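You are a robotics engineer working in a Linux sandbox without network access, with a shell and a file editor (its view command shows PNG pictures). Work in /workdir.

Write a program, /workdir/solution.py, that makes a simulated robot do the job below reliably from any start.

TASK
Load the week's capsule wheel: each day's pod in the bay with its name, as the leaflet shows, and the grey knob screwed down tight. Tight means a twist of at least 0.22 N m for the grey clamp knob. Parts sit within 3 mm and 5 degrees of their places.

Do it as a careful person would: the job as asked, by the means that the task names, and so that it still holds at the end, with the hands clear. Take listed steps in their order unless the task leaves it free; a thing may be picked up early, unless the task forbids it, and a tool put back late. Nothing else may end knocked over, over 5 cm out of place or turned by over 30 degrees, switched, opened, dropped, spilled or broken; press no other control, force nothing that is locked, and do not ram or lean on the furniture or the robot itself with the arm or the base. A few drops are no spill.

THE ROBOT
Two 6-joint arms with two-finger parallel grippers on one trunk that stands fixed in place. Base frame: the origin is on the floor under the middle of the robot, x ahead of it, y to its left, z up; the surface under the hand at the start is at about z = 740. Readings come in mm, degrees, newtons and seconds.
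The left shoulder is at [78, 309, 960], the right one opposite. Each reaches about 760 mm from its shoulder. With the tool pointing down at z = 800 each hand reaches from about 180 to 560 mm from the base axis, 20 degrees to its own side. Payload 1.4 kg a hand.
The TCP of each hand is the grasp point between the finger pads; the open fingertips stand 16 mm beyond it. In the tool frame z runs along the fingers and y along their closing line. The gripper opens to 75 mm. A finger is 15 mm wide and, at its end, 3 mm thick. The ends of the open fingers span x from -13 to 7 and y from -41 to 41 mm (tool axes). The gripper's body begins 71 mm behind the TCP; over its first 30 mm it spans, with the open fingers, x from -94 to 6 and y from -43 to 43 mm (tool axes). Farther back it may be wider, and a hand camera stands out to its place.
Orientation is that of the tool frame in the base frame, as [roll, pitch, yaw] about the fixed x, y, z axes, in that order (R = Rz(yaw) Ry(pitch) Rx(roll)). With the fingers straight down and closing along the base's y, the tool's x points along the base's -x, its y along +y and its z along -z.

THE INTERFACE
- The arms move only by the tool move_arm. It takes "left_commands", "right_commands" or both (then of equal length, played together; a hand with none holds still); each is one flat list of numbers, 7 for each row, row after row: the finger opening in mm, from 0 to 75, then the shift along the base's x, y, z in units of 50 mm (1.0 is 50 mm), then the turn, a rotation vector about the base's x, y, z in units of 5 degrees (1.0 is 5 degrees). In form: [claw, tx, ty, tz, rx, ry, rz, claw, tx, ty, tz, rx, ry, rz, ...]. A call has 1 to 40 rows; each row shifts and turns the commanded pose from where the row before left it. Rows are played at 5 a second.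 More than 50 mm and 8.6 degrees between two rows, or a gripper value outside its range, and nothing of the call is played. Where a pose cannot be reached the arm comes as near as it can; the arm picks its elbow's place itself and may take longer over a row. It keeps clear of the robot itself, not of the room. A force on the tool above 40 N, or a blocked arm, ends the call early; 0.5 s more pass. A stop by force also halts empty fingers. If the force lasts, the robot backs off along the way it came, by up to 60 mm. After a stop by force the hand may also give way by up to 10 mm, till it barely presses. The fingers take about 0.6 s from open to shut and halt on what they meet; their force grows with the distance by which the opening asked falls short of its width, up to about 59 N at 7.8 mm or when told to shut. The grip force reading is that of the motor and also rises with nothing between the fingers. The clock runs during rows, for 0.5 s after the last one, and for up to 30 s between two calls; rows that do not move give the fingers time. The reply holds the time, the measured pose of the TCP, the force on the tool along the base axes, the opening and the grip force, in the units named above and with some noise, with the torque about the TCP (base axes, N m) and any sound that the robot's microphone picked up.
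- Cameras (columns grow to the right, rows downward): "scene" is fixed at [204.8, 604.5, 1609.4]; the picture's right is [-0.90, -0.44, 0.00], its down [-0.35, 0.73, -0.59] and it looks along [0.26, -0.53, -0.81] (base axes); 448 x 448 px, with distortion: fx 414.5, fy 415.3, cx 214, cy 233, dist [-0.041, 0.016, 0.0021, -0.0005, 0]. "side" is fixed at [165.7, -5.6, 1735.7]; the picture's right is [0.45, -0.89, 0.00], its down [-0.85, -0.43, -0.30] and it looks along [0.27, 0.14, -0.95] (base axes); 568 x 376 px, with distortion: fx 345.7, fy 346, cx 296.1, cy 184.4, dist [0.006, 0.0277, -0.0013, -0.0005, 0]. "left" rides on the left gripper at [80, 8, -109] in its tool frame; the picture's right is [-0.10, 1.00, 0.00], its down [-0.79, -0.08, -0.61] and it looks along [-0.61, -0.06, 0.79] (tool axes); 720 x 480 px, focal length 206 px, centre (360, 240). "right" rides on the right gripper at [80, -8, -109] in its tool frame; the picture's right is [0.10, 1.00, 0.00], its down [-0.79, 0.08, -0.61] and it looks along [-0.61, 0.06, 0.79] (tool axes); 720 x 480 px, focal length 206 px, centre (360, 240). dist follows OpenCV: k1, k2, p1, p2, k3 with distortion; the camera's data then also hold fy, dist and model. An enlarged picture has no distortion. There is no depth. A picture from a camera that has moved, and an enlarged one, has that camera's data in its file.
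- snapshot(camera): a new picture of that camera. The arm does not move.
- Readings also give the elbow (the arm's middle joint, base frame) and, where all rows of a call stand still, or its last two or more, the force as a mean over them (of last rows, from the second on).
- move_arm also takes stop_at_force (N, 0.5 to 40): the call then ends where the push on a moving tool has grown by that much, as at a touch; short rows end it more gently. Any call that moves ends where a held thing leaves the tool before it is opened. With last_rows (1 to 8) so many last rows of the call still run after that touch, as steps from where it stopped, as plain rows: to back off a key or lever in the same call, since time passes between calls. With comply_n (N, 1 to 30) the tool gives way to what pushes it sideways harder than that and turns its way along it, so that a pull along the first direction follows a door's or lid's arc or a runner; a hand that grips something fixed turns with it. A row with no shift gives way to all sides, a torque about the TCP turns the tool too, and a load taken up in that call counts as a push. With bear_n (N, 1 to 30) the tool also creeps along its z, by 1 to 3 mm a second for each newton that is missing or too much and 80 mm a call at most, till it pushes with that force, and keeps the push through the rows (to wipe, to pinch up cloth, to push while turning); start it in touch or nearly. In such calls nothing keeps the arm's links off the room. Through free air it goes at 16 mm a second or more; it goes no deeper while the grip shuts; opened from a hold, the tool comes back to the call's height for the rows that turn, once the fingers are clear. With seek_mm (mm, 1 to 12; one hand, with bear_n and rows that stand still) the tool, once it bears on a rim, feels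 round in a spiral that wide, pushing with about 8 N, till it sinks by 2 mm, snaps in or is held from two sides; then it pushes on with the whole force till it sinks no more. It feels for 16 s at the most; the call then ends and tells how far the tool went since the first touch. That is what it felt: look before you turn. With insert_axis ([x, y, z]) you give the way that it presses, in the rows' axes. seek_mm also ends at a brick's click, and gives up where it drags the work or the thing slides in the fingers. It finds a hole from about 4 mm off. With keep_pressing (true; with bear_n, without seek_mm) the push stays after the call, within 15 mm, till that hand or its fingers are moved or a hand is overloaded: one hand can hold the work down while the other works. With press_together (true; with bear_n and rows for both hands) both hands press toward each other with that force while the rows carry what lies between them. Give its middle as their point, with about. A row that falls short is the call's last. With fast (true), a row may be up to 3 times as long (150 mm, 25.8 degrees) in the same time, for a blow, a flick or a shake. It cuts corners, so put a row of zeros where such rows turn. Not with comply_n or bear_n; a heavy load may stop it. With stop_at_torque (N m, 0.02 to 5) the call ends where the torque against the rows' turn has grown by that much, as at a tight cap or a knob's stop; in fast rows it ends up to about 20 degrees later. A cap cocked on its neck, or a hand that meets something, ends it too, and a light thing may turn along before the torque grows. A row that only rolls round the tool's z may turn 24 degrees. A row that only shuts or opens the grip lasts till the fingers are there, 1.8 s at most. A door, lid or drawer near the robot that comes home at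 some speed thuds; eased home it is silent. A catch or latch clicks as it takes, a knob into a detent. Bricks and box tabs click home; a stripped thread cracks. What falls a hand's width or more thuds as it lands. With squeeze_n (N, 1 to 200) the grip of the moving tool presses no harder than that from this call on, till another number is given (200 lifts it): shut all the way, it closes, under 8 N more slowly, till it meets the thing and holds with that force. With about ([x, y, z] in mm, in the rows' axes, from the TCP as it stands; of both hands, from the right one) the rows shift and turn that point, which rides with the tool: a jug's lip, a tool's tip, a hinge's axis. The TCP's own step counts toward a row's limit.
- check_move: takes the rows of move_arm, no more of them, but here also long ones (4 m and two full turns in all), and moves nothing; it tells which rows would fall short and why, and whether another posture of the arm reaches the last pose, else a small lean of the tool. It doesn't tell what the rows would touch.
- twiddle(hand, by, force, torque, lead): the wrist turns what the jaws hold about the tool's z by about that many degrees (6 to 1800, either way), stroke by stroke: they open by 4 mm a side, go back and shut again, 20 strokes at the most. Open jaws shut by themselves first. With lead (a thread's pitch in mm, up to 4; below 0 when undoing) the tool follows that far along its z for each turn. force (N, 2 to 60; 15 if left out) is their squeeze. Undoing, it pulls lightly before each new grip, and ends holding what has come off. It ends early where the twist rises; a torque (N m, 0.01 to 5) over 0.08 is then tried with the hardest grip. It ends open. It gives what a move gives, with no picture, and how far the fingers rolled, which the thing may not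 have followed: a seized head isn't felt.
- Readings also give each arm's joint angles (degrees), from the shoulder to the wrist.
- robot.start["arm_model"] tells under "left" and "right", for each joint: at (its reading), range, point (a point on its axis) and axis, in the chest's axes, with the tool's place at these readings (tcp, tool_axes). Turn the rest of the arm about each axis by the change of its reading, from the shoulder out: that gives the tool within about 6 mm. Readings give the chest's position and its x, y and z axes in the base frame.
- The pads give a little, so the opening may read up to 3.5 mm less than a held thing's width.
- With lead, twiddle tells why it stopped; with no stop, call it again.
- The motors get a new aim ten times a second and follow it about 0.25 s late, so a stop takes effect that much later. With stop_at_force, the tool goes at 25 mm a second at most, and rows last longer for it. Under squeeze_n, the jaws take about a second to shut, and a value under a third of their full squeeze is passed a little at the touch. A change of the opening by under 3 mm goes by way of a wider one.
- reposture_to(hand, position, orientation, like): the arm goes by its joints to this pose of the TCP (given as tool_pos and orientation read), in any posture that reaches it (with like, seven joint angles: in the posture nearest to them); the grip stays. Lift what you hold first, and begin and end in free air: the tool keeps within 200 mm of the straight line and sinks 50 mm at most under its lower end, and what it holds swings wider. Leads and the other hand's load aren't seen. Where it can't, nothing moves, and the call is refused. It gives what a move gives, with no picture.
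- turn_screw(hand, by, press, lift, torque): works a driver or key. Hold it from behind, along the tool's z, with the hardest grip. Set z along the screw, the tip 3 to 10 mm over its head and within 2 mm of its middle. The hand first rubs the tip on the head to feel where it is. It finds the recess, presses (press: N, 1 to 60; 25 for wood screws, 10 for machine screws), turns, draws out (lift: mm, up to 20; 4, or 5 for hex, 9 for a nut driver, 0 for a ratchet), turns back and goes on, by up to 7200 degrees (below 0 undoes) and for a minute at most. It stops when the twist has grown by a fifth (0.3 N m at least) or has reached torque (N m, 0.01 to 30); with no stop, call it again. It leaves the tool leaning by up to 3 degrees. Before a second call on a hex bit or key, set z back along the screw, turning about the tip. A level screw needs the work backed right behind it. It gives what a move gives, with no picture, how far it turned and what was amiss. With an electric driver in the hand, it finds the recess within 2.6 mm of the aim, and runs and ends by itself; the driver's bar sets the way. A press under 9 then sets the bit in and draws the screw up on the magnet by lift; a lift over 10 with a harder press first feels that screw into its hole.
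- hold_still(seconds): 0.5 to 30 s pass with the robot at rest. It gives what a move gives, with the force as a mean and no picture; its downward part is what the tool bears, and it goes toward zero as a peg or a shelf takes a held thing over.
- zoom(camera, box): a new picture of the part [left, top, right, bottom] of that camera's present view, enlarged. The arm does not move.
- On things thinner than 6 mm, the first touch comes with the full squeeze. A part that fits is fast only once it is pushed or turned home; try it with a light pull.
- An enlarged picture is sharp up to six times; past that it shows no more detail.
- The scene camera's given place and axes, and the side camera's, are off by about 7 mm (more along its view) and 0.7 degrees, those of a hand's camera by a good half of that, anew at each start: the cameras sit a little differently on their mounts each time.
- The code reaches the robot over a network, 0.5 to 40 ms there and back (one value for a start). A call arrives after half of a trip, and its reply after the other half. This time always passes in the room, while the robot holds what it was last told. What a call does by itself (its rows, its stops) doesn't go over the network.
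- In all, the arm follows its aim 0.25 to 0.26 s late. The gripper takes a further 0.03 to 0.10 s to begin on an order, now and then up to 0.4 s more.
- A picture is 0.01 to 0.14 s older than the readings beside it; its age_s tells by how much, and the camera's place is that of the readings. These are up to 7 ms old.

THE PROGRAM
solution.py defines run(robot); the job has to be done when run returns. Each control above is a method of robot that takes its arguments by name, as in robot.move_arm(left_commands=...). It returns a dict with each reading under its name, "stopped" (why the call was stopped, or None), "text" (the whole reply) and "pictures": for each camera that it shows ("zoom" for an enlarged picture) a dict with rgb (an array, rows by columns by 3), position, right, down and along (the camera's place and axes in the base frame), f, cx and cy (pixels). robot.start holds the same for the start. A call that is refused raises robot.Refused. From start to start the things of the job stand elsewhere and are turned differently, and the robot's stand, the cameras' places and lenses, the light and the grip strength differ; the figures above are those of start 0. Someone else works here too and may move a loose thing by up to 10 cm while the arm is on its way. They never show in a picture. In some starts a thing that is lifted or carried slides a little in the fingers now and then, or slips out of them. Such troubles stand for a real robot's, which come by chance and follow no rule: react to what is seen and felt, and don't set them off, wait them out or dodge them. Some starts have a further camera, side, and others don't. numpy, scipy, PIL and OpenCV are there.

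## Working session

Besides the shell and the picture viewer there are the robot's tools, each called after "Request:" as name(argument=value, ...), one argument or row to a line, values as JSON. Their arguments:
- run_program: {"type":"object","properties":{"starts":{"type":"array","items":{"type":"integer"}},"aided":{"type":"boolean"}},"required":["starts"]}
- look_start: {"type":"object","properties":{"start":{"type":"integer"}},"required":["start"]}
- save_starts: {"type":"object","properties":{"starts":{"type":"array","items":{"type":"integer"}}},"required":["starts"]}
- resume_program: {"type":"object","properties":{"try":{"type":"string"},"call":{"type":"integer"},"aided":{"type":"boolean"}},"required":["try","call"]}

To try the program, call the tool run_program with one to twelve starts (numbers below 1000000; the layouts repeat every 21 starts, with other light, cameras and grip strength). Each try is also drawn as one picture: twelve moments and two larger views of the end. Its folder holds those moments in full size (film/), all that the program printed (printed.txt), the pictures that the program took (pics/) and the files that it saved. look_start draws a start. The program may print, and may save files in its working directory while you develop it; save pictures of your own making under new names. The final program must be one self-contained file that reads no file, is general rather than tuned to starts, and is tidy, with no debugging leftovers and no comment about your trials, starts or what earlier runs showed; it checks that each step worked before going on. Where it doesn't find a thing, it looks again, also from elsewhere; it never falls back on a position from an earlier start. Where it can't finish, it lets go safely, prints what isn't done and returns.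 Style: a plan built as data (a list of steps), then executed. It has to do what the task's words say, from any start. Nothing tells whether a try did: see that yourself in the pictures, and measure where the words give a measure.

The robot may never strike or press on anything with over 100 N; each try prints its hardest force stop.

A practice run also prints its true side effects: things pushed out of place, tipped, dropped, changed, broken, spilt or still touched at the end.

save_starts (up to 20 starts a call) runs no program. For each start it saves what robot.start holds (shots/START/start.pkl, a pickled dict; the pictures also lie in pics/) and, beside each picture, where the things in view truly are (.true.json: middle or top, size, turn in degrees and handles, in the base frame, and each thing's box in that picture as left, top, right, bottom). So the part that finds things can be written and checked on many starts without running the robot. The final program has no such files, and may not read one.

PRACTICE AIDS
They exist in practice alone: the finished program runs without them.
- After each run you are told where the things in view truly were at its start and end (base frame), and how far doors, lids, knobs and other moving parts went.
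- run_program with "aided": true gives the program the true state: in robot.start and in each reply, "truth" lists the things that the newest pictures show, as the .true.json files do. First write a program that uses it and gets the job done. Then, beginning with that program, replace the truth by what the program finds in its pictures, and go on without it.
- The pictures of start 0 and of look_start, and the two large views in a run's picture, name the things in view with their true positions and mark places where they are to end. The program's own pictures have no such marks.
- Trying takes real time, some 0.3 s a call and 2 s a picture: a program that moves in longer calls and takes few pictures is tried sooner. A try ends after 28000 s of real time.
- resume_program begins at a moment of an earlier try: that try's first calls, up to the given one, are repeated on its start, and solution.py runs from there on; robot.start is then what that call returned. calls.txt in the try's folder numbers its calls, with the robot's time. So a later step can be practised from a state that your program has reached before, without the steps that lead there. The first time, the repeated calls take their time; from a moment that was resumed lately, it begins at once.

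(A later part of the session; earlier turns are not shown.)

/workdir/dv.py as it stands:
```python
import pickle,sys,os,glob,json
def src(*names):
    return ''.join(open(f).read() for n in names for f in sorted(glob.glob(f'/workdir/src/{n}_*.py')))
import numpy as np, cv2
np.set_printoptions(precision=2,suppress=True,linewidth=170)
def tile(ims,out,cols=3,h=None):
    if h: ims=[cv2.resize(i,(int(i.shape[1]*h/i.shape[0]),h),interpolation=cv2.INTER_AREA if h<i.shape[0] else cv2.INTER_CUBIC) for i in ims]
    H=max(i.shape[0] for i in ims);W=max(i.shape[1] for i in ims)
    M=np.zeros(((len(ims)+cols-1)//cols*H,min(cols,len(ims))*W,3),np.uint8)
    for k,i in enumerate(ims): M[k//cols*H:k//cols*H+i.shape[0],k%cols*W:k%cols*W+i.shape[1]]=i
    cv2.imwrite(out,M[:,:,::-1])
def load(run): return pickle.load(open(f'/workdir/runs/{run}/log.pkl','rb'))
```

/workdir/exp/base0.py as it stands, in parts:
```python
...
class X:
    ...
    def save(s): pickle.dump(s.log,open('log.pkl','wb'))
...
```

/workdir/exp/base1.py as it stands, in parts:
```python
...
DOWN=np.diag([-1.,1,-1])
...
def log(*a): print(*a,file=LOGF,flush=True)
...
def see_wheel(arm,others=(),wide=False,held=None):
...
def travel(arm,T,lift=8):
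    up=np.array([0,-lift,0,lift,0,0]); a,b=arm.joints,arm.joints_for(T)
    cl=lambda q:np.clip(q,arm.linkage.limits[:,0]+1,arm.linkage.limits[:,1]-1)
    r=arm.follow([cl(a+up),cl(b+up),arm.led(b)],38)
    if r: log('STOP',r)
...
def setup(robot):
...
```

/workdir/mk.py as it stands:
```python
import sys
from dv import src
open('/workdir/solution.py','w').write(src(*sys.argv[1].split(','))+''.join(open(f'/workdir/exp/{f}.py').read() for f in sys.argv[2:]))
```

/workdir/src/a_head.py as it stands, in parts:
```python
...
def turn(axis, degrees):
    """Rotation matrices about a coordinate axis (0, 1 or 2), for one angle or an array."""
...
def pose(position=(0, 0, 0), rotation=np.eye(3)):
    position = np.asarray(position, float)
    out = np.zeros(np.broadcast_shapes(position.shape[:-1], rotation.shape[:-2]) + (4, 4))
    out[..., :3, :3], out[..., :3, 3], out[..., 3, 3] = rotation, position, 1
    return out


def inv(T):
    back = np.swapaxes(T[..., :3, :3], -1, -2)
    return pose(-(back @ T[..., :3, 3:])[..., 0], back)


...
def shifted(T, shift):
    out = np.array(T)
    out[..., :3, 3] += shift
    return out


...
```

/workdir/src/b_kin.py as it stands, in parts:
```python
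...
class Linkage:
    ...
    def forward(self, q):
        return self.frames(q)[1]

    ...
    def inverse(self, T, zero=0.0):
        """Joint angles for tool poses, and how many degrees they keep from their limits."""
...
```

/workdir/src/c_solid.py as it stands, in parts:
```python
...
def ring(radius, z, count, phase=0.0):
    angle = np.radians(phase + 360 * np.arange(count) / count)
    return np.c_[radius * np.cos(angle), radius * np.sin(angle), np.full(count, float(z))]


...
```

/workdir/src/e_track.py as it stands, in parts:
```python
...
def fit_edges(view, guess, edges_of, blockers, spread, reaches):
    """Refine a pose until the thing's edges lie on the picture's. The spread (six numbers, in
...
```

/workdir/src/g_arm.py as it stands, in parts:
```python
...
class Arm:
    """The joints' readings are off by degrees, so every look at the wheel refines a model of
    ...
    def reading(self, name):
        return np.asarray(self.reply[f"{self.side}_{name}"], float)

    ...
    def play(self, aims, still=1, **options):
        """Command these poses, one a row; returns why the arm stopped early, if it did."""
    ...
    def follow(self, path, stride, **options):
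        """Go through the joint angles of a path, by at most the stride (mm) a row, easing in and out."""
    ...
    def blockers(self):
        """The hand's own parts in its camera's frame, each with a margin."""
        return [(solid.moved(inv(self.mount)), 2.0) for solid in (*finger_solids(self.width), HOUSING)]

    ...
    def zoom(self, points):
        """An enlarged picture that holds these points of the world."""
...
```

```bash
cd /workdir; cat runs/008_start6/log.txt; head -50 runs/008_start5/log.txt; ls runs/008_start6
```

```text
wheel 0.93 522 [-20.62 -16.18 -18.56  -2.01   5.27   1.45]
wheel 0.91 519 [ 27.14 -35.69  -2.66  -1.79  -2.98  -1.55]
hover miss [ 2.54 -3.62  0.85 -0.35 -0.28  0.07] lead [-1.64  2.11 -2.46] F [-1.2  1.1  0. ] [ 0.    0.02 -0.04] w 58.1 0.1 None t 10.8 []
hover miss [ 0.54 -0.62  0.62 -0.01  0.23  0.05] lead [-1.06  1.06 -1.63] F [ 7.9 -7.5 -0.5] [ 0.02  0.16 -0.09] w 58.1 0.1 None t 13.4 []
part 0.97 110 [-2.21  0.43  2.41  0.94  0.92  0.08]
down miss [-0.63  0.52  0.86  0.15  0.17  0.25] lead [-1.17  0.22 -4.53] F [-0.3  0.   1.2] [ 0.01  0.05 -0.04] w 58.1 0.0 None t 16.1 []
down miss [-0.02  0.2  -0.45  0.16  0.15 -0.15] lead [-0.46  0.08 -0.88] F [-3.1  2.7  0.8] [0.03 0.   0.05] w 58.1 0.1 None t 19.8 []
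shut miss [-0.2   0.4  -0.74  0.06  0.17 -0.15] lead [-0.26 -0.12 -0.58] F [ 0.1 -0.1 -0.6] [-0.01  0.03  0.01] w 39.1 54.0 None t 21.3 []
lifted miss  lead [ 1.71 -1.89  6.31] F [-0.5  0.3 -1.7] [-0.04  0.02  0.02] w 39.1 53.9 None t 22.8 []
part 0.96 79 [-0.79  0.04  1.79  0.2  -0.01  0.23]
held [ 0.82 -0.13 -1.78 -0.19  0.04 -0.23]
high miss [-3.02  0.05 -2.3   0.22  0.96 -0.24] lead [-1.53 -0.68 -1.51] F [-1.6 -0.2  0.4] [ 0.02 -0.01  0.02] w 39.1 53.9 None t 30.4 []
wheel 0.95 396 [ 0.05 -1.3   2.   -0.2   0.19 -0.12]
part 0.95 78 [-0.08 -0.06  0.17 -0.02  0.28  0.26]
low miss [-1.07  1.15 -0.28  0.03  0.35 -0.1 ] lead [-0.62 -0.42 -3.17] F [-1.1  0.3  0.7] [0.03 0.03 0.04] w 39.1 54.2 None t 32.4 []
low miss [-0.98  0.95 -0.05 -0.07  0.25 -0.11] lead [ 0.57 -0.56  0.85] F [-0.5 -1.1 -0.7] [0.01 0.05 0.04] w 39.1 54.4 None t 35.4 []
wheel 0.96 396 [ 1.58  1.1   0.48  0.05 -0.09  0.2 ]
err [-2.42  0.09 -0.41 -0.09  0.37 -0.29]
low miss [ 3.8  -0.19  0.68 -0.19 -0.6   0.18] lead [ 0.17 -0.03 -1.93] F [-2.6  0.1 -0.5] [-0.01  0.02 -0.02] w 39.1 54.0 None t 36.6 []
low miss [ 1.07 -1.34  1.39  0.01 -0.21 -0.1 ] lead [ 0.63 -2.07  3.98] F [ 3.4 -0.7 -2.2] [-0.01 -0.02 -0.06] w 39.1 53.8 None t 39.9 []
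wheel 0.96 384 [-0.62 -1.75  0.04  0.05 -0.04 -0.13]
err [ 1.67  0.17  1.35  0.03 -0.21  0.07]
low miss [-0.26 -0.16 -0.56 -0.08 -0.02 -0.03] lead [ 0.49 -1.82  3.19] F [ 2.2 -0.2 -0.2] [ 0.01  0.03 -0.01] w 39.1 53.7 None t 40.9 []
low miss [ 2.25 -1.23  1.4  -0.27 -0.21  0.05] lead [-0.1  -1.61 -1.92] F [ 6.4 -1.7 -1.6] [ 0.09  0.08 -0.09] w 39.1 53.7 None t 44.0 []
wheel 0.96 385 [ 0.57  0.23  0.17 -0.06 -0.1   0.14]
err [ 1.78 -1.41  1.23 -0.24 -0.13 -0.04]
in miss [-0.52  0.48  2.3   0.13  0.15  0.3 ] lead [-0.66  1.68 -6.03] F [0.  1.1 2.4] [-0.01  0.05 -0.02] w 39.1 53.3 None t 46.0 []
wheel 0.94 377 [ 0.09  0.97 -0.63  0.19  0.02  0.11]
part 0.93 54 [-0.15 -0.12  0.19 -0.4   0.75  0.14]
seat [-0.78 -0.4   1.   -0.37  0.86  0.34]
open miss [-0.56  0.1   0.81  0.13  0.    0.2 ] lead [-0.66  1.28 -4.03] F [-0.4  0.   0.8] [-0.06 -0.01 -0.01] w 48.3 0.1 None t 48.1 []
part 0.98 86 [-0.34  1.05 -0.32 -1.3   0.72  0.06]
wheel 0.95 414 [ 0.16  1.21  0.76 -0.04 -0.08  0.1 ]
final [-0.34  1.05 -0.32 -1.3   0.72  0.06] {'name': 'red monday pod', 'centre': [448.0, 160.0, 780.0], 'size': [65.0, 40.0, 28.0], 'yaw': -90.0, 'tilt': 0, 'foot_top_z': [766.0, 794.0]}
hover miss [ 0.82  0.32  3.33 -0.01 -0.13  0.17] lead [-2.47  1.07 -4.89] F [2.1 0.7 0.4] [-0.03  0.05  0.01] w 58.0 0.1 None t 53.6 []
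hover miss [ 0.03 -0.17  0.92 -0.2  -0.1   0.16] lead [0.57 0.89 0.71] F [ 2.3  1.3 -0.1] [ 0.    0.04 -0.07] w 58.0 0.0 None t 55.0 []
part 0.99 112 [ 2.37  1.82 -0.43  0.17  0.32  0.41]
down miss [ 0.95  1.49  0.98  0.08 -0.1   0.18] lead [-2.25 -1.86 -4.94] F [-1.3 -1.2  0. ] [ 0.01 -0.01 -0.02] w 58.0 0.1 None t 58.0 []
down miss [ 2.8   1.88  6.18  0.17 -0.62  0.07] lead [-0.96 -0.18 -0.1 ] F [ 2.3  1.1 -0.3] [0.   0.03 0.04] w 58.0 0.0 None t 61.5 []
shut miss [ 3.58  1.96  8.07  0.5  -1.   -0.02] lead [-1.76 -0.28 -1.9 ] F [2.3 0.7 0.1] [0.   0.01 0.01] w 38.9 54.5 None t 63.0 []
lifted miss  lead [-1.13  0.66  1.81] F [3.6 2.1 1.2] [-0.01 -0.01  0.  ] w 38.9 53.9 None t 64.5 []
part 0.98 82 [-0.73 -3.09 -8.14 -0.12  0.64  0.47]
held [ 3.24 -0.03  8.11 -0.6   0.27 -0.47]
high miss [-1.49 -0.34 -2.63  0.15  0.05 -0.22] lead [0.29 0.1  2.07] F [ 6.9 -1.2 -0.9] [ 0.    0.09 -0.01] w 38.9 54.0 None t 71.4 []
wheel 0.95 331 [ 0.31 -0.95  0.01  0.05 -0.17 -0.12]
part 0.98 82 [ 0.04  0.07 -0.01 -0.65  1.35 -0.03]
low miss [-0.87  0.23 -1.57  0.05  0.48 -0.21] lead [-0.58 -0.41 -2.29] F [0.4 0.  0.9] [-0.01  0.07  0.  ] w 38.9 53.9 None t 73.5 []
low miss [ 1.65 -0.97  1.93  0.11 -0.21  0.09] lead [-1.16  0.46 -2.75] F [-0.5  0.5  0.9] [0.02 0.03 0.01] w 38.9 54.5 None t 77.3 []
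wheel 0.95 328 [-0.08 -0.46 -0.46 -0.04  0.09 -0.02]
err [ 1.68 -0.56  2.3   0.13 -0.25  0.11]
low miss [ 1.21  0.87  1.2   0.07 -0.18  0.21] lead [-2.52 -0.21 -4.12] F [-3.2  0.3  1.5] [ 0.02 -0.01  0.02] w 38.9 54.0 None t 78.2 []
low miss [ 0.01 -0.18  0.08  0.15 -0.12 -0.09] lead [ 0.4  -0.33  1.55] F [-6.5  1.7 -0.1] [-0.04 -0.04 -0.08] w 38.9 54.3 None t 80.9 []
wheel 0.94 322 [ 0.07 -0.08  0.12 -0.04 -0.01 -0.08]
err [-0.07 -0.13 -0.01  0.17 -0.11 -0.05]
low miss [ 0.55 -0.01  0.55  0.12  0.1  -0.05] lead [-0.79  0.46 -1.69] F [ 5.1 -0.7  0. ] [ 0.06  0.05 -0.03] w 38.9 54.1 None t 81.9 []
low miss [-0.05 -0.04  0.14  0.25  0.09 -0.04] lead [-0.42 -0.09 -1.51] F [1.9 0.  0.3] [0.   0.04 0.05] w 38.9 53.8 None t 84.8 []
wheel 0.94 319 [ 0.1   0.94 -0.18 -0.01  0.03  0.09]
err [-0.12 -0.83  0.28  0.23  0.07 -0.14]
in miss [ 0.08  0.53  2.4   0.15 -0.   -0.04] lead [-1.76  0.19 -5.93] F [-0.8 -1.   2.3] [0.08 0.05 0.03] w 38.9 53.7 None t 86.8 []
wheel 0.93 316 [ 0.44  0.89  0.18 -0.07 -0.    0.18]
part 0.97 58 [-0.49  0.06  0.57  0.63  1.04  0.47]
seat [-0.75 -0.13  0.82  0.8   1.06  0.29]
side miss [-0.66 -1.26  2.2   0.08 -0.19 -0.38] lead [-3.71 -0.68 -5.83] F [ 3.4 -1.4  1.9] [ 0.06  0.05 -0.01] w 38.9 53.3 None t 88.0 []
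side miss [-1.07 -2.26  2.43  0.06 -0.32 -0.38] lead [-5.65 -1.55 -6.03] F [3.4 0.4 2.5] [ 0.06  0.05 -0.03] w 38.9 53.8 None t 89.2 []
side miss [-2.08 -2.47  2.43  0.02 -0.74 -0.28] lead [-7.   -3.22 -5.93] F [ 4.3 -0.5  1.9] [-0.06  0.1   0.01] w 38.9 54.1 None t 90.3 []
side miss [-2.49 -2.58  2.67  0.13 -1.02 -0.18] lead [-8.94 -4.99 -6.13] F [3.9 1.7 1.9] [-0.08  0.1  -0.04] w 38.9 54.1 None t 91.4 []
wheel 0.93 329 [-1.41 -2.42 -0.15 -0.13  0.12 -0.33]
back miss [ 0.16  1.89  2.3   0.37 -0.38  0.03] lead [-1.16  0.19 -5.83] F [-3.   0.3  2.5] [ 0.04 -0.03  0.04] w 38.9 54.1 None t 92.6 []
press miss [ 0.37  2.11  2.01  0.17 -0.3   0.02] lead [-1.36 -0.01 -9.53] F [-3.5  0.6  3.4] [0.   0.06 0.03] w 38.9 54.1 None t 93.7 []
press miss [ 0.37  2.01  1.91  0.17 -0.3   0.02] lead [ -1.36   0.09 -13.43] F [-2.5  0.   5. ] [0.04 0.08 0.06] w 38.9 54.1 None t 94.8 []
press miss [ 0.37  1.81  1.9   0.11 -0.22  0.01] lead [ -1.36   0.29 -17.43] F [-2.9  0.5  7. ] [0.06 0.16 0.01] w 38.9 54.1 None t 96.0 []
press miss [ 0.37  1.81  1.8   0.11 -0.22  0.01] lead [ -1.36   0.29 -21.33] F [-1.7  0.3  7.1] [0.07 0.2  0.04] w 38.9 53.7 None t 97.1 []
back miss [ 0.16  1.5   2.4   0.1  -0.22  0.01] lead [-1.16  0.59 -5.93] F [-1.3  1.1  1.8] [ 0.03  0.01 -0.01] w 38.9 54.0 None t 98.2 []
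open miss [ 0.36  1.11  1.89  0.04 -0.15 -0.09] lead [-1.36  0.99 -5.43] F [-1.4  0.3  1.5] [ 0.06  0.02 -0.01] w 47.8 0.0 None t 99.1 []
part 0.98 86 [-0.81  0.75 -0.55  0.08  1.72  0.  ]
wheel 0.96 371 [ 0.26  0.6   0.28 -0.01  0.02  0.01]
final [-0.81  0.75 -0.55  0.08  1.72  0.  ] {'name': 'orange tuesday pod', 'centre': [466.0, 201.0, 780.0], 'size': [65.0, 40.0, 28.0], 'yaw': -141.0, 'tilt': 0, 'foot_top_z': [766.0, 794.0]}
touch miss [22.29 -0.65 14.14 -0.24 -7.44 -0.23] lead [0. 0. 0.] F [-2.3 -0.1  1.7] [ 0.02 -0.03  0.  ] w 0.1 41.8 stopped in row 6 (left hand): the force on the tool changed by as much as was asked; the commanded pose now lies on the row's line, as far along as the tool got t 109.4 []
clock: 109.4
left_tool_pos: [562.2, 286.4, 806.3]
left_orientation: [177.7, 4.4, -178.9]
left_contact_force: [-2.3, -0.1, 1.7]
left_moment: [0.02, -0.03, 0.0]
left_grip_width: 0.1
left_finger_force: 41.8
left_joint angles: [2.1, 79.3, 0.0, 15.3, 81.1, 92.5, 3.2]
left_elbow: [338.5, 290.1, 1011.1]
right_tool_pos: [278.6, -438.5, 1052.8]
right_orientation: [-179.9, 40.0, -145.1]
right_contact_force: [-0.7, -0.1, -0.7]
right_moment: [0.01, -0.02, 0.03]
right_grip_width: 74.9
right_finger_force: 0.1
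right_joint angles: [-48.6, -7.0, 0.0, 97.0, 84.5, 50.4, -81.5]
right_elbow: [53.8, -293.4, 1222.1]
left joints allow a turn about the tool's z of: [120.0, -110.0]
chest position: [0.0, -0.1, 959.9]
chest axes: [[1.0, 0.0, 0.0], [0.0, 1.0, 0.0], [0.0, 0.0, 1.0]]
stopped in row 6 (left hand): the force on the tool changed by as much as was asked; the commanded pose now lies on the row's line, as far along as the tool got
after miss [14.48 -0.92  3.92 -0.11 -5.17 -0.31] lead [7.9 0.2 9.8] F [-1.9  0.9  1.9] [ 0.   -0.07 -0.02] w 0.1 41.7 None t 110.6 []
up miss [ 7.91 -0.87 -1.21 -0.07 -3.39 -0.31] lead [14.5  0.1 19.6] F [ 0.7 -0.1 -2.5] [-0.02  0.09  0.01] w 0.1 41.7 None t 111.5 []
up miss [ 7.96 -0.99  6.55 -0.06 -3.69 -0.31] lead [14.4  0.2 16.9] F [ 0.4  1.4 -4.1] [-0.04  0.11 -0.04] w 0.1 42.0 None t 112.4 []
up miss [ 7.2  -0.07  6.41 -0.06 -3.49 -0.21] lead [15.1 -0.7 22. ] F [ 0.4  0.6 -1.7] [0.02 0.09 0.01] w 0.1 41.6 None t 113.1 []
up miss [ 9.64 -1.27 13.76 -0.14 -4.38 -0.31] lead [12.5  0.5 19.8] F [ 0.9  0.6 -4.3] [ 0.03 -0.08 -0.05] w 0.1 41.7 None t 114.0 []
wheel 0.92 514 [ -3.03  12.23 -11.47   0.73   1.49   1.29]
wheel 0.88 497 [-15.7   12.24  -6.18  -0.12   0.53   1.96]
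hover miss [-0.45  0.13  0.18 -0.1   0.15 -0.14] lead [ 1.99  1.37 -1.16] F [-2.2 -1.   0.7] [-0.01  0.04  0.02] w 58.1 0.0 None t 10.0 []
hover miss [-0.45  0.13  0.18 -0.1   0.15 -0.14] lead [ 1.99  1.37 -1.16] F [-2.2 -1.   0.7] [-0.01  0.04  0.02] w 58.1 0.0 None t 10.0 []
part 0.23 26 [-4.75  7.63 -0.21 -0.72 -0.29  2.29]
down miss [-0.78 -0.32  9.88 -0.25  0.25 -0.05] lead [ -0.68  -0.78 -13.96] F [-2.1 -1.   5.3] [-0.16  0.18 -0.05] w 58.1 0.5 None t 12.9 []
down miss [ 0.17 -1.36 10.06 -0.29 -0.26  0.01] lead [ -1.73   0.06 -14.17] F [5.1 5.8 5.2] [-0.36  0.07 -0.01] w 58.1 0.4 None t 16.0 []
shut miss [ 4.68  1.16  9.62  0.36 -1.38  0.18] lead [ -6.23  -2.64 -13.87] F [-1.2 -1.7  3.9] [-0.03  0.08  0.  ] w 0.0 42.0 None t 17.1 []
lifted miss  lead [0.77 2.19 4.03] F [ 0.3 -0.5 -2.1] [ 0.01 -0.02  0.01] w 0.0 41.3 None t 18.8 []
part 0.22 17 [-0.37  0.6   1.93 -0.34  1.48 -0.33]
held [-0.54  0.61 -1.88  0.31  1.51  0.2 ]
high miss [-2.46 -1.09 -1.74 -0.59  0.41  0.05] lead [-0.51 -0.6  -3.1 ] F [8.8 7.6 0.8] [-0.03  0.09  0.05] w 0.0 41.5 None t 26.2 []
wheel 0.93 444 [  8.67 -10.45  -7.67  -0.41   1.81   0.98]
part 0.19 15 [-0.47  0.59  0.62  1.02 -1.97  1.82]
low miss [ 0.04  0.16 -0.4  -0.16  0.14  0.22] lead [-0.07 -1.22 -1.47] F [4.4 4.1 0.3] [-0.11  0.05 -0.01] w 0.0 41.6 None t 28.6 []
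low miss [ 0.59 -0.38 -1.06  0.25 -0.04 -0.06] lead [-0.57 -0.62 -0.77] F [ 4.9  3.2 -0.8] [-0.1   0.01 -0.03] w 0.0 41.9 None t 32.1 []
wheel 0.94 395 [ 3.26  0.38  2.11  0.54 -0.04 -0.01]
err [-2.48 -0.46 -2.93 -0.17  0.11  0.02]
low miss [ 0.96  1.84  3.86  0.3  -0.41  0.11] lead [-1.04 -2.92 -5.66] F [-2.2 -1.3  3.3] [ 0.04 -0.04 -0.08] w 0.0 41.3 None t 33.2 []
low miss [ -2.51  -3.54 -10.89  -0.63   0.99  -0.15] lead [2.81 1.44 5.19] F [-6.6 -5.7 -0.4] [ 0.   -0.05 -0.03] w 0.0 41.3 None t 37.0 []
wheel 0.91 404 [-1.44 -1.6  -2.8  -0.25  0.39  0.07]
err [-1.38 -2.19 -8.52 -0.35  0.64 -0.16]
low miss [-2.1  -1.1  -7.72 -0.56  0.28  0.17] lead [ 0.03 -0.16 -0.55] F [-6.2 -5.7  1. ] [ 0.04 -0.02 -0.02] w 0.0 40.9 None t 38.2 []
low miss [-3.39 -2.96 -5.99 -1.08  0.86  0.02] lead [-0.31  2.42  3.18] F [-4.9 -4.5  0.9] [ 0.02 -0.09  0.  ] w 0.0 41.6 None t 43.1 []
wheel 0.4 184 [-2.23 -1.86 -2.42 -1.01  2.57  2.34]
err [-3.39 -2.96 -5.99 -1.08  0.86  0.02]
in miss [-0.49 -1.23  0.16  0.19 -0.21 -0.09] lead [1.48 1.39 1.69] F [-10.3  -8.2  -1.1] [ 0.02 -0.08  0.01] w 0.0 41.3 None t 44.7 []
wheel 0.92 382 [-0.32  0.57 -0.57  0.01  0.12  0.06]
part 0.4 19 [-1.55  1.3   0.14 -0.04  0.08  0.97]
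seat [-1.7  -0.37 -1.2   0.15 -0.19  0.84]
open miss [-5.03  0.09  3.82  0.41  1.17 -0.23] lead [ 6.18 -0.41 -1.71] F [-10.4  -8.1   0.4] [ 0.01 -0.09 -0.06] w 47.4 0.1 None t 45.9 []
part 0.36 33 [ 0.55 -1.36  2.59 -0.11 -1.83 -1.23]
wheel 0.93 418 [ 0.78 -1.46 -0.08 -0.06  0.03  0.04]
final [ 0.55 -1.36  2.59 -0.11 -1.83 -1.23] {'name': 'red monday pod', 'centre': [506.0, -90.0, 766.0], 'size': [65.0, 40.0, 28.0], 'yaw': 180.0, 'tilt': 0, 'foot_top_z': [752.0, 780.0]}
hover miss [ 0.42  0.13  0.31 -0.11 -0.26 -0.15] lead [ 1.1  -0.3  -1.92] F [ 8.7  2.8 -0.7] [-0.12  0.12 -0.13] w 57.9 0.1 None t 51.4 []
hover miss [ 0.42  0.13  0.31 -0.11 -0.26 -0.15] lead [ 1.1  -0.3  -1.92] F [ 8.7  2.8 -0.7] [-0.12  0.12 -0.13] w 57.9 0.1 None t 51.4 []
part 0.96 107 [-0.95 -7.99 -4.22  0.55 -1.27  0.17]
down miss [-0.35  0.61  0.42  0.15  0.02 -0.02] lead [-1.06 -1.09 -4.57] F [0.8 0.4 0.7] [-0.07  0.01 -0.02] w 57.9 0.1 None t 54.5 []
down miss [-0.35  0.61  0.42  0.15  0.02 -0.02] lead [-1.06 -1.09 -4.57] F [0.8 0.4 0.7] [-0.07  0.01 -0.02] w 57.9 0.1 None t 54.5 []
shut miss [-0.33  0.91  0.33  0.08  0.08 -0.24] lead [-1.06 -1.39 -4.47] F [-4.6 -1.5  0.5] [-0.02 -0.02  0.01] w 39.1 54.1 None t 56.0 []
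lifted miss  lead [ 2.47 -1.01  7.17] F [ 0.7  1.1 -0.9] [ 0.03 -0.03 -0.03] w 39.1 53.9 None t 57.7 []
part 0.99 72 [ 0.39 -0.54 -1.85  0.65  1.69  0.26]
held [-0.31 -0.17  1.94  0.63  1.68 -0.35]
high miss [-10.08  30.1   51.95   1.58   0.58  -2.61] lead [  9.53 -31.6  -55.62] F [3.9 1.5 0.8] [-0.14  0.2   0.04] w 39.1 53.4 None t 64.0 []
wheel 0.23 120 [ -3.1  -16.32  -0.64  -1.62  -1.96   0.44]
part 0.97 71 [ 0.06  0.29 -0.35  0.69 -0.5  -0.17]
low miss [-14.46  27.98  74.57   0.61   0.32  -4.13] lead [ 13.79 -29.35 -78.15] F [0.5 1.8 3.5] [-0.1   0.17 -0.04] w 39.1 54.2 None t 68.8 []
low miss [-13.48  28.37  71.57   0.45   0.2   -3.97] lead [ 12.79 -29.75 -75.15] F [-1.9  2.1  1.2] [-0.15  0.12 -0.01] w 39.1 53.9 None t 71.7 []
wheel 0.11 47 [ 2.16 -0.73 -2.96  1.97 -1.73  0.86]
err [-13.48  28.37  71.57   0.45   0.2   -3.97]
calls.txt
film
film.png
log.txt
o001_wheel.jpg
o002_wide.jpg
o003_wheel.jpg
o004_wide.jpg
o005_part.jpg
o006_part.jpg
o007_wheel.jpg
o008_part.jpg
o009_wheel.jpg
o010_wheel.jpg
o011_wheel.jpg
o012_wheel.jpg
o013_part.jpg
o014_part.jpg
o015_wheel.jpg
o016_part.jpg
o017_part.jpg
o018_wheel.jpg
o019_part.jpg
o020_wheel.jpg
o021_wheel.jpg
o022_wheel.jpg
o023_wheel.jpg
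o024_part.jpg
o025_wheel.jpg
o026_part.jpg
o027_wheel.jpg
pics
printed.txt
solution.py
```

```bash
cd /workdir; cat > exp/e4.py <<'E'
def run(robot):
    a=Arm(robot,'left'); L=a.linkage; out=[]
    for T in (pose([470,160,830],turn(2,20)@DOWN),pose([600,100,830],turn(2,-20)@turn(1,-30)@turn(2,70)@DOWN)):
        q0=L.inverse(T)[0]; a.follow([q0],38); log('q0',q0)
        for k in range(5): log('after travel',a.joints-q0); a.reply=robot.hold_still(seconds=.5)
        sg=np.array([1,1,-1,1,1,1.]); d=0
        for step in [.15]*10+[-.15]*20+[.15]*10:
            d+=step; a.play([L.forward(q0+sg*d)],still=0); out.append(np.r_[a.reply['clock'],d,(a.joints-q0)*sg])
        for step in (2,-2,-1,1,.5,-.5,-.3,.3):
            d+=step; a.play([L.forward(q0+sg*d)],still=0); out.append(np.r_[a.reply['clock'],d,(a.joints-q0)*sg])
            for k in range(4): a.reply=robot.hold_still(seconds=.5); out.append(np.r_[a.reply['clock'],d,(a.joints-q0)*sg])
    np.save('out.npy',np.array(out))
E
python mk.py a,b,c,e,f,g,h base1 e4; python -c "import matplotlib; print(matplotlib.__version__)"
```

```text
Traceback (most recent call last):
  File "<string>", line 1, in <module>
    import matplotlib; print(matplotlib.__version__)
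    ^^^^^^^^^^^^^^^^^
ModuleNotFoundError: No module named 'matplotlib'
```

Request:
run_program(
  starts=[6,5],
  aided=true,
)

```text
start 6: the program ran to its end; ended at 149 s after 172 calls; force stops 0; side effects: none; picture: runs/009_start6/film.png
truly, at the start (base frame, mm): red monday pod middle [347.0, 0.0, 754.0], turned 165.0 degrees; orange tuesday pod middle [489.0, 518.0, 754.0], turned -104.0 degrees; yellow wednesday pod middle [660.0, 201.0, 766.0], turned -92.0 degrees; green thursday pod middle [618.0, 463.0, 766.0], turned -15.0 degrees; blue friday pod middle [352.0, 129.0, 754.0], turned -83.0 degrees; purple saturday pod middle [395.0, 485.0, 763.0], turned -100.0 degrees; pink sunday pod middle [370.0, -116.0, 762.0], turned -34.0 degrees; grey clamp knob middle [623.0, 355.0, 763.0], turned 113.0 degrees; pod wheel middle [500.0, 160.0, 780.0], turned -90.0 degrees; dark work board middle [550.0, 160.0, 749.0], turned -90.0 degrees
truly, at the end (base frame, mm): red monday pod middle [347.0, 0.0, 754.0], turned 165.0 degrees; orange tuesday pod middle [489.0, 518.0, 754.0], turned -104.0 degrees; yellow wednesday pod middle [660.0, 201.0, 766.0], turned -92.0 degrees; green thursday pod middle [618.0, 463.0, 766.0], turned -15.0 degrees; blue friday pod middle [352.0, 129.0, 754.0], turned -83.0 degrees; purple saturday pod middle [395.0, 485.0, 763.0], turned -100.0 degrees; pink sunday pod middle [370.0, -116.0, 762.0], turned -34.0 degrees; grey clamp knob middle [623.0, 355.0, 763.0], turned 113.0 degrees; dark work board middle [550.0, 160.0, 749.0], turned -90.0 degrees; pod wheel middle [501.0, 159.0, 780.0], turned -90.0 degrees; leaflet middle [825.0, 172.0, 873.0], turned -91.0 degrees

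start 5: the program ran to its end; ended at 153 s after 172 calls; force stops 0; side effects: none; picture: runs/009_start5/film.png
truly, at the start (base frame, mm): red monday pod middle [504.0, -101.0, 766.0], turned -177.0 degrees; orange tuesday pod middle [549.0, 456.0, 754.0], turned 137.0 degrees; yellow wednesday pod middle [592.0, -63.0, 766.0], turned 77.0 degrees; green thursday pod middle [526.0, 272.0, 766.0], turned -161.0 degrees; blue friday pod middle [386.0, -235.0, 754.0], turned 10.0 degrees; purple saturday pod middle [637.0, 370.0, 766.0], turned -20.0 degrees; pink sunday pod middle [646.0, -138.0, 766.0], turned -174.0 degrees; grey clamp knob middle [394.0, 416.0, 763.0], turned -129.0 degrees; pod wheel middle [500.0, 110.0, 780.0], turned -90.0 degrees
truly, at the end (base frame, mm): red monday pod middle [504.0, -101.0, 766.0], turned -177.0 degrees; orange tuesday pod middle [549.0, 456.0, 754.0], turned 137.0 degrees; yellow wednesday pod middle [592.0, -63.0, 766.0], turned 77.0 degrees; green thursday pod middle [526.0, 272.0, 766.0], turned -161.0 degrees; blue friday pod middle [386.0, -235.0, 754.0], turned 10.0 degrees; purple saturday pod middle [637.0, 370.0, 766.0], turned -20.0 degrees; pink sunday pod middle [646.0, -138.0, 766.0], turned -174.0 degrees; grey clamp knob middle [394.0, 416.0, 763.0], turned -129.0 degrees; dark work board middle [550.0, 110.0, 749.0], turned -90.0 degrees; pod wheel middle [500.0, 110.0, 780.0], turned -90.0 degrees; leaflet middle [831.0, 197.0, 873.0], turned -90.0 degrees
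```

```bash
cd /workdir; cat runs/009_start6/log.txt; python - <<'E'
from dv import *
o=np.load('runs/009_start6/out.npy')
print(o[:80]); print(o[80:120:2]); print(o[120:145])
E
```

```text
q0 [-15.46  50.24  66.92  62.84  -0.   -35.46]
after travel [ 0.06 -0.45 -0.47  0.56 -0.01  0.36]
after travel [ 0.01 -0.43 -0.42  0.54 -0.09  0.41]
after travel [ 0.01 -0.43 -0.42  0.54 -0.09  0.41]
after travel [ 0.01 -0.42 -0.4   0.52 -0.09  0.41]
after travel [ 0.01 -0.42 -0.4   0.52 -0.09  0.41]
q0 [-15.68  52.49  68.57  29.01   2.16 -66.26]
after travel [ 0.13 -0.38 -0.13  0.03 -0.15  0.54]
after travel [ 0.11 -0.33 -0.25  0.19 -0.19  0.53]
after travel [ 0.11 -0.33 -0.25  0.19 -0.19  0.53]
after travel [ 0.11 -0.32 -0.24  0.17 -0.19  0.53]
after travel [ 0.11 -0.32 -0.24  0.17 -0.19  0.53]
[[ 8.3   0.15  0.22 -0.19  0.36  0.57  0.14  0.42]
 [ 9.1   0.3   0.18 -0.22  0.27  0.29  0.11  0.38]
 [ 9.8   0.45  0.27 -0.18 -0.01  0.07  0.3   0.57]
 [10.5   0.6   0.6   0.19  0.18  0.32  0.59  0.8 ]
 [11.2   0.75  0.71  0.54  0.7   0.73  0.76  0.81]
 [11.9   0.9   0.68  0.53  0.8   0.76  0.7   0.78]
 [12.7   1.05  0.78  0.5   0.63  0.53  0.64  0.78]
 [13.4   1.2   1.05  0.93  1.04  1.04  1.12  0.95]
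 [14.1   1.35  1.26  0.86  0.91  0.9   1.06  1.07]
 [14.8   1.5   1.26  0.85  0.84  0.84  1.06  1.07]
 [15.6   1.35  1.26  0.81  0.82  0.85  1.06  1.06]
 [16.3   1.2   1.23  0.93  0.97  0.97  1.12  1.14]
 [17.    1.05  1.11  0.88  0.98  0.87  1.01  1.12]
 [17.7   0.9   1.07  0.94  1.05  0.96  1.06  1.07]
 [18.4   0.75  0.95  0.81  0.83  0.79  1.01  0.96]
 [19.2   0.6   0.73  0.67 -0.08  0.13  0.85  0.84]
 [19.9   0.45  0.73  0.72  0.04  0.19  0.85  0.83]
 [20.8   0.3   0.37  0.56 -0.17 -0.08  0.46  0.58]
 [21.7   0.15  0.3   0.59  0.12  0.18  0.46  0.5 ]
 [22.5  -0.    0.26  0.47 -0.02  0.03  0.48  0.46]
 [23.2  -0.15 -0.18  0.39  0.05  0.02  0.01  0.22]
 [23.9  -0.3  -0.17  0.39  0.28  0.11  0.03  0.23]
 [24.6  -0.45 -0.16  0.4   0.33  0.15  0.04 -0.16]
 [25.4  -0.6  -0.38  0.19  0.03 -0.2  -0.28 -0.18]
 [26.1  -0.75 -0.4   0.21  0.13 -0.12 -0.28 -0.3 ]
 [26.8  -0.9  -0.72 -0.35 -0.69 -0.72 -0.65 -0.52]
 [27.5  -1.05 -0.8  -0.29 -0.52 -0.62 -0.65 -0.6 ]
 [28.2  -1.2  -1.13 -0.39 -0.5  -0.78 -1.11 -0.83]
 [29.   -1.35 -1.19 -0.42 -0.53 -0.7  -1.05 -0.89]
 [29.7  -1.5  -1.14 -1.22 -1.6  -1.6  -1.04 -1.33]
 [30.4  -1.35 -1.14 -1.25 -1.63 -1.61 -1.04 -1.23]
 [31.1  -1.2  -1.11 -1.11 -1.36 -1.25 -1.   -1.31]
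 [31.9  -1.05 -0.96 -1.13 -1.37 -1.25 -1.   -1.16]
 [32.6  -0.9  -0.96 -1.13 -1.36 -1.23 -1.   -1.16]
 [33.3  -0.75 -0.74 -0.82 -0.59 -0.67 -0.79 -1.04]
 [34.   -0.6  -0.66 -0.81 -0.48 -0.58 -0.79 -0.96]
 [34.7  -0.45 -0.71 -0.85 -0.62 -0.67 -0.79 -1.  ]
 [35.5  -0.3  -0.5  -0.8  -0.64 -0.65 -0.59 -0.49]
 [36.2  -0.15 -0.33 -0.28  0.01  0.04 -0.18 -0.43]
 [36.9   0.   -0.27 -0.37 -0.14 -0.09 -0.23 -0.37]
 [37.6   2.    1.91  2.03  2.26  2.3   1.75  1.64]
 [38.6   2.    1.91  2.    2.24  2.24  1.7   1.64]
 [39.6   2.    1.91  2.    2.24  2.24  1.7   1.64]
 [40.7   2.    1.91  2.    2.24  2.24  1.7   1.64]
 [41.7   2.    1.92  2.02  2.29  2.26  1.7   1.64]
 [42.4   0.    0.09  1.01  0.96  0.63  0.24  0.19]
 [43.4   0.    0.11  0.99  0.86  0.57  0.38  0.21]
 [44.4   0.    0.11  0.99  0.86  0.57  0.38  0.21]
 [45.4   0.    0.11  0.99  0.86  0.57  0.38  0.21]
 [46.4   0.    0.11  0.99  0.86  0.57  0.38  0.21]
 [47.2  -1.   -0.84  0.2   0.41 -0.05 -0.68 -0.64]
 [48.2  -1.   -0.81  0.22  0.51  0.04 -0.68 -0.61]
 [49.2  -1.   -0.81  0.22  0.51  0.04 -0.68 -0.61]
 [50.2  -1.   -0.82  0.23  0.52  0.05 -0.68 -0.62]
 [51.2  -1.   -0.84  0.14  0.37 -0.1  -0.74 -0.64]
 [51.9   0.   -0.22  0.24  0.75  0.56 -0.08 -0.12]
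 [53.    0.   -0.21  0.16  0.65  0.42 -0.06 -0.11]
 [54.    0.   -0.2   0.17  0.69  0.43 -0.06 -0.1 ]
 [55.    0.   -0.2   0.17  0.7   0.45 -0.06 -0.1 ]
 [56.    0.   -0.2   0.17  0.7   0.45 -0.06 -0.1 ]
 [56.7   0.5   0.35  0.43  0.95  0.63  0.2   0.35]
 [57.7   0.5   0.39  0.53  1.03  0.69  0.25  0.29]
 [58.7   0.5   0.39  0.53  1.03  0.69  0.25  0.29]
 [59.7   0.5   0.39  0.53  1.03  0.69  0.25  0.29]
 [60.8   0.5   0.41  0.52  1.01  0.68  0.25  0.31]
 [61.5   0.    0.09  0.4   0.63  0.39  0.12  0.19]
 [62.5   0.    0.13  0.46  0.62  0.41  0.17  0.23]
 [63.5   0.    0.13  0.46  0.62  0.41  0.17  0.23]
 [64.5   0.    0.12  0.47  0.64  0.42  0.17  0.22]
 [65.5   0.    0.12  0.47  0.64  0.42  0.17  0.22]
 [66.2  -0.3  -0.12  0.27  0.4   0.21  0.06  0.08]
 [67.3  -0.3  -0.06  0.4   0.5   0.27  0.12  0.14]
 [68.3  -0.3  -0.07  0.4   0.52  0.28  0.12  0.13]
 [69.3  -0.3  -0.07  0.4   0.52  0.28  0.12  0.13]
 [70.3  -0.3  -0.07  0.4   0.52  0.28  0.12  0.13]
 [71.    0.   -0.05  0.36  0.45  0.18  0.06  0.05]
 [72.    0.   -0.05  0.36  0.45  0.18  0.06  0.05]
 [73.    0.   -0.05  0.36  0.45  0.18  0.06  0.05]
 [74.    0.   -0.05  0.36  0.45  0.18  0.06  0.05]
 [75.1   0.   -0.05  0.33  0.41  0.15  0.06  0.05]]
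[[ 83.     0.15   0.23  -0.16   0.04   0.17   0.13   0.32]
 [ 84.4    0.45   0.4   -0.04   0.22   0.24   0.17   0.37]
 [ 85.8    0.75   0.71   0.68   1.11   1.34   0.59   0.8 ]
 [ 87.3    1.05   0.82   0.82   1.18   1.15   0.6    0.93]
 [ 88.7    1.35   0.99   0.86   1.05   0.98   0.64   1.  ]
 [ 90.2    1.35   1.34   1.23   1.52   1.48   1.47   1.26]
 [ 91.6    1.05   1.16   1.31   1.74   1.69   1.39   1.2 ]
 [ 93.1    0.75   0.94   1.13   0.84   0.81   1.21   1.17]
 [ 94.5    0.45   0.44   1.01   0.95   0.93   0.72   0.65]
 [ 96.     0.15   0.16   0.46   0.01  -0.05   0.4    0.26]
 [ 97.4   -0.15  -0.06   0.52   0.34   0.3    0.25   0.07]
 [ 98.8   -0.45  -0.32   0.    -0.39  -0.62  -0.16  -0.34]
 [100.3   -0.75  -0.45  -0.07  -0.37  -0.51  -0.15  -0.5 ]
 [101.8   -1.05  -0.73  -0.65  -0.66  -0.59  -0.82  -0.86]
 [103.3   -1.35  -1.3   -0.77  -0.85  -0.75  -0.92  -1.1 ]
 [104.7   -1.35  -1.33  -1.09  -1.05  -0.92  -1.25  -1.23]
 [106.2   -1.05  -1.11  -1.09  -1.25  -1.12  -1.19  -1.13]
 [107.6   -0.75  -1.02  -0.86  -0.25  -0.18  -0.81  -0.81]
 [109.1   -0.45  -0.6   -0.78  -0.51  -0.42  -0.79  -0.7 ]
 [110.5   -0.15  -0.19  -0.52  -0.07  -0.16  -0.27  -0.18]]
[[112.     2.     1.97   1.59   1.72   1.88   1.77   1.85]
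 [113.     2.     1.98   1.51   1.65   1.8    1.81   1.85]
 [114.     2.     1.97   1.59   1.82   1.98   1.76   1.84]
 [115.     2.     1.97   1.59   1.82   1.98   1.76   1.84]
 [116.     2.     1.97   1.59   1.82   1.98   1.76   1.84]
 [116.7    0.     0.01   0.94   0.45   0.27   0.21   0.23]
 [117.7    0.     0.04   0.95   0.54   0.39   0.3    0.21]
 [118.7    0.     0.03   0.96   0.56   0.4    0.3    0.2 ]
 [119.8    0.     0.03   0.95   0.56   0.41   0.3    0.2 ]
 [120.8    0.     0.03   0.94   0.57   0.43   0.3    0.2 ]
 [121.5   -1.    -0.96  -0.18  -0.36  -0.54  -0.78  -0.84]
 [122.5   -1.    -0.93  -0.3   -0.74  -0.85  -0.69  -0.95]
 [123.5   -1.    -0.94  -0.3   -0.73  -0.85  -0.7   -0.96]
 [124.5   -1.    -0.94  -0.3   -0.73  -0.85  -0.7   -0.96]
 [125.5   -1.    -0.94  -0.31  -0.72  -0.83  -0.7   -0.96]
 [126.3    0.    -0.43  -0.11   0.23   0.15   0.01  -0.22]
 [127.3    0.    -0.27  -0.15   0.2    0.08   0.08  -0.17]
 [128.3    0.    -0.27  -0.16   0.21   0.09   0.08  -0.17]
 [129.3    0.    -0.26  -0.14   0.26   0.11   0.09  -0.17]
 [130.3    0.    -0.26  -0.14   0.26   0.11   0.09  -0.17]
 [131.     0.5    0.23   0.01   0.39   0.39   0.16   0.18]
 [132.     0.5    0.21   0.09   0.48   0.5    0.11   0.17]
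 [133.1    0.5    0.21   0.09   0.48   0.5    0.11   0.17]
 [134.1    0.5    0.21   0.09   0.48   0.5    0.11   0.17]
 [135.1    0.5    0.21   0.09   0.48   0.5    0.11   0.17]]
```

```bash
cd /workdir; cat > exp/e5.py <<'E'
def run(robot):
    W,arms,parts=setup(robot); a=arms[0]; out=[]
    see_wheel(a,wide=True)
    T=pose([-50,20,90],turn(2,0)@DOWN); travel(a,T); see_wheel(a,wide=True); aim0=a.aim; d=np.zeros(3)
    def rec():
        v=a.zoom(ring(105,10,12)); G=inv(a.camera); f=fit_edges(v,G,wheel_edges,a.blockers(),[20,20,20,8,8,8],(4,3,2,1.5,1.2))
        out.append(dict(aim=a.aim,read=a.read,q=a.reading('joint angles'),elbow=a.reading('elbow'),stated=v.stated,true=inv(f.pose)@inv(a.mount),share=f.share,t=a.reply['clock']))
    rec()
    for ax in range(3):
        for step in [.7]*8+[-.7]*14+[2]*3:
            d[ax]+=step; a.play([shifted(aim0,d)],still=0); rec()
    pickle.dump(out,open('log.pkl','wb'))
E
python mk.py a,b,c,e,f,g,h base1 e5
```

```text
(no output)
```

Request:
run_program(
  starts=[6],
  aided=true,
)

```text
start 6: the program ran to its end; ended at 68 s after 156 calls; force stops 0; side effects: none; picture: runs/010_start6/film.png
truly, at the start (base frame, mm): red monday pod middle [347.0, 0.0, 754.0], turned 165.0 degrees; orange tuesday pod middle [489.0, 518.0, 754.0], turned -104.0 degrees; yellow wednesday pod middle [660.0, 201.0, 766.0], turned -92.0 degrees; green thursday pod middle [618.0, 463.0, 766.0], turned -15.0 degrees; blue friday pod middle [352.0, 129.0, 754.0], turned -83.0 degrees; purple saturday pod middle [395.0, 485.0, 763.0], turned -100.0 degrees; pink sunday pod middle [370.0, -116.0, 762.0], turned -34.0 degrees; grey clamp knob middle [623.0, 355.0, 763.0], turned 113.0 degrees; pod wheel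 middle [500.0, 160.0, 780.0], turned -90.0 degrees; dark work board middle [550.0, 160.0, 749.0], turned -90.0 degrees
truly, at the end (base frame, mm): red monday pod middle [347.0, 0.0, 754.0], turned 165.0 degrees; orange tuesday pod middle [489.0, 518.0, 754.0], turned -104.0 degrees; yellow wednesday pod middle [660.0, 201.0, 766.0], turned -92.0 degrees; green thursday pod middle [618.0, 463.0, 766.0], turned -15.0 degrees; blue friday pod middle [352.0, 129.0, 754.0], turned -83.0 degrees; purple saturday pod middle [395.0, 485.0, 763.0], turned -100.0 degrees; pink sunday pod middle [370.0, -116.0, 762.0], turned -34.0 degrees; grey clamp knob middle [623.0, 355.0, 763.0], turned 113.0 degrees; pod wheel middle [500.0, 160.0, 780.0], turned -90.0 degrees; dark work board middle [550.0, 160.0, 749.0], turned -90.0 degrees; divider middle [515.0, -450.0, 774.0], turned 0.0 degrees; leaflet middle [825.0, 172.0, 873.0], turned -91.0 degrees; slotted block middle [515.0, -450.0, 750.0], turned 0.0 degrees; cloth tray middle [275.0, -675.0, 762.0], turned -90.0 degrees
```

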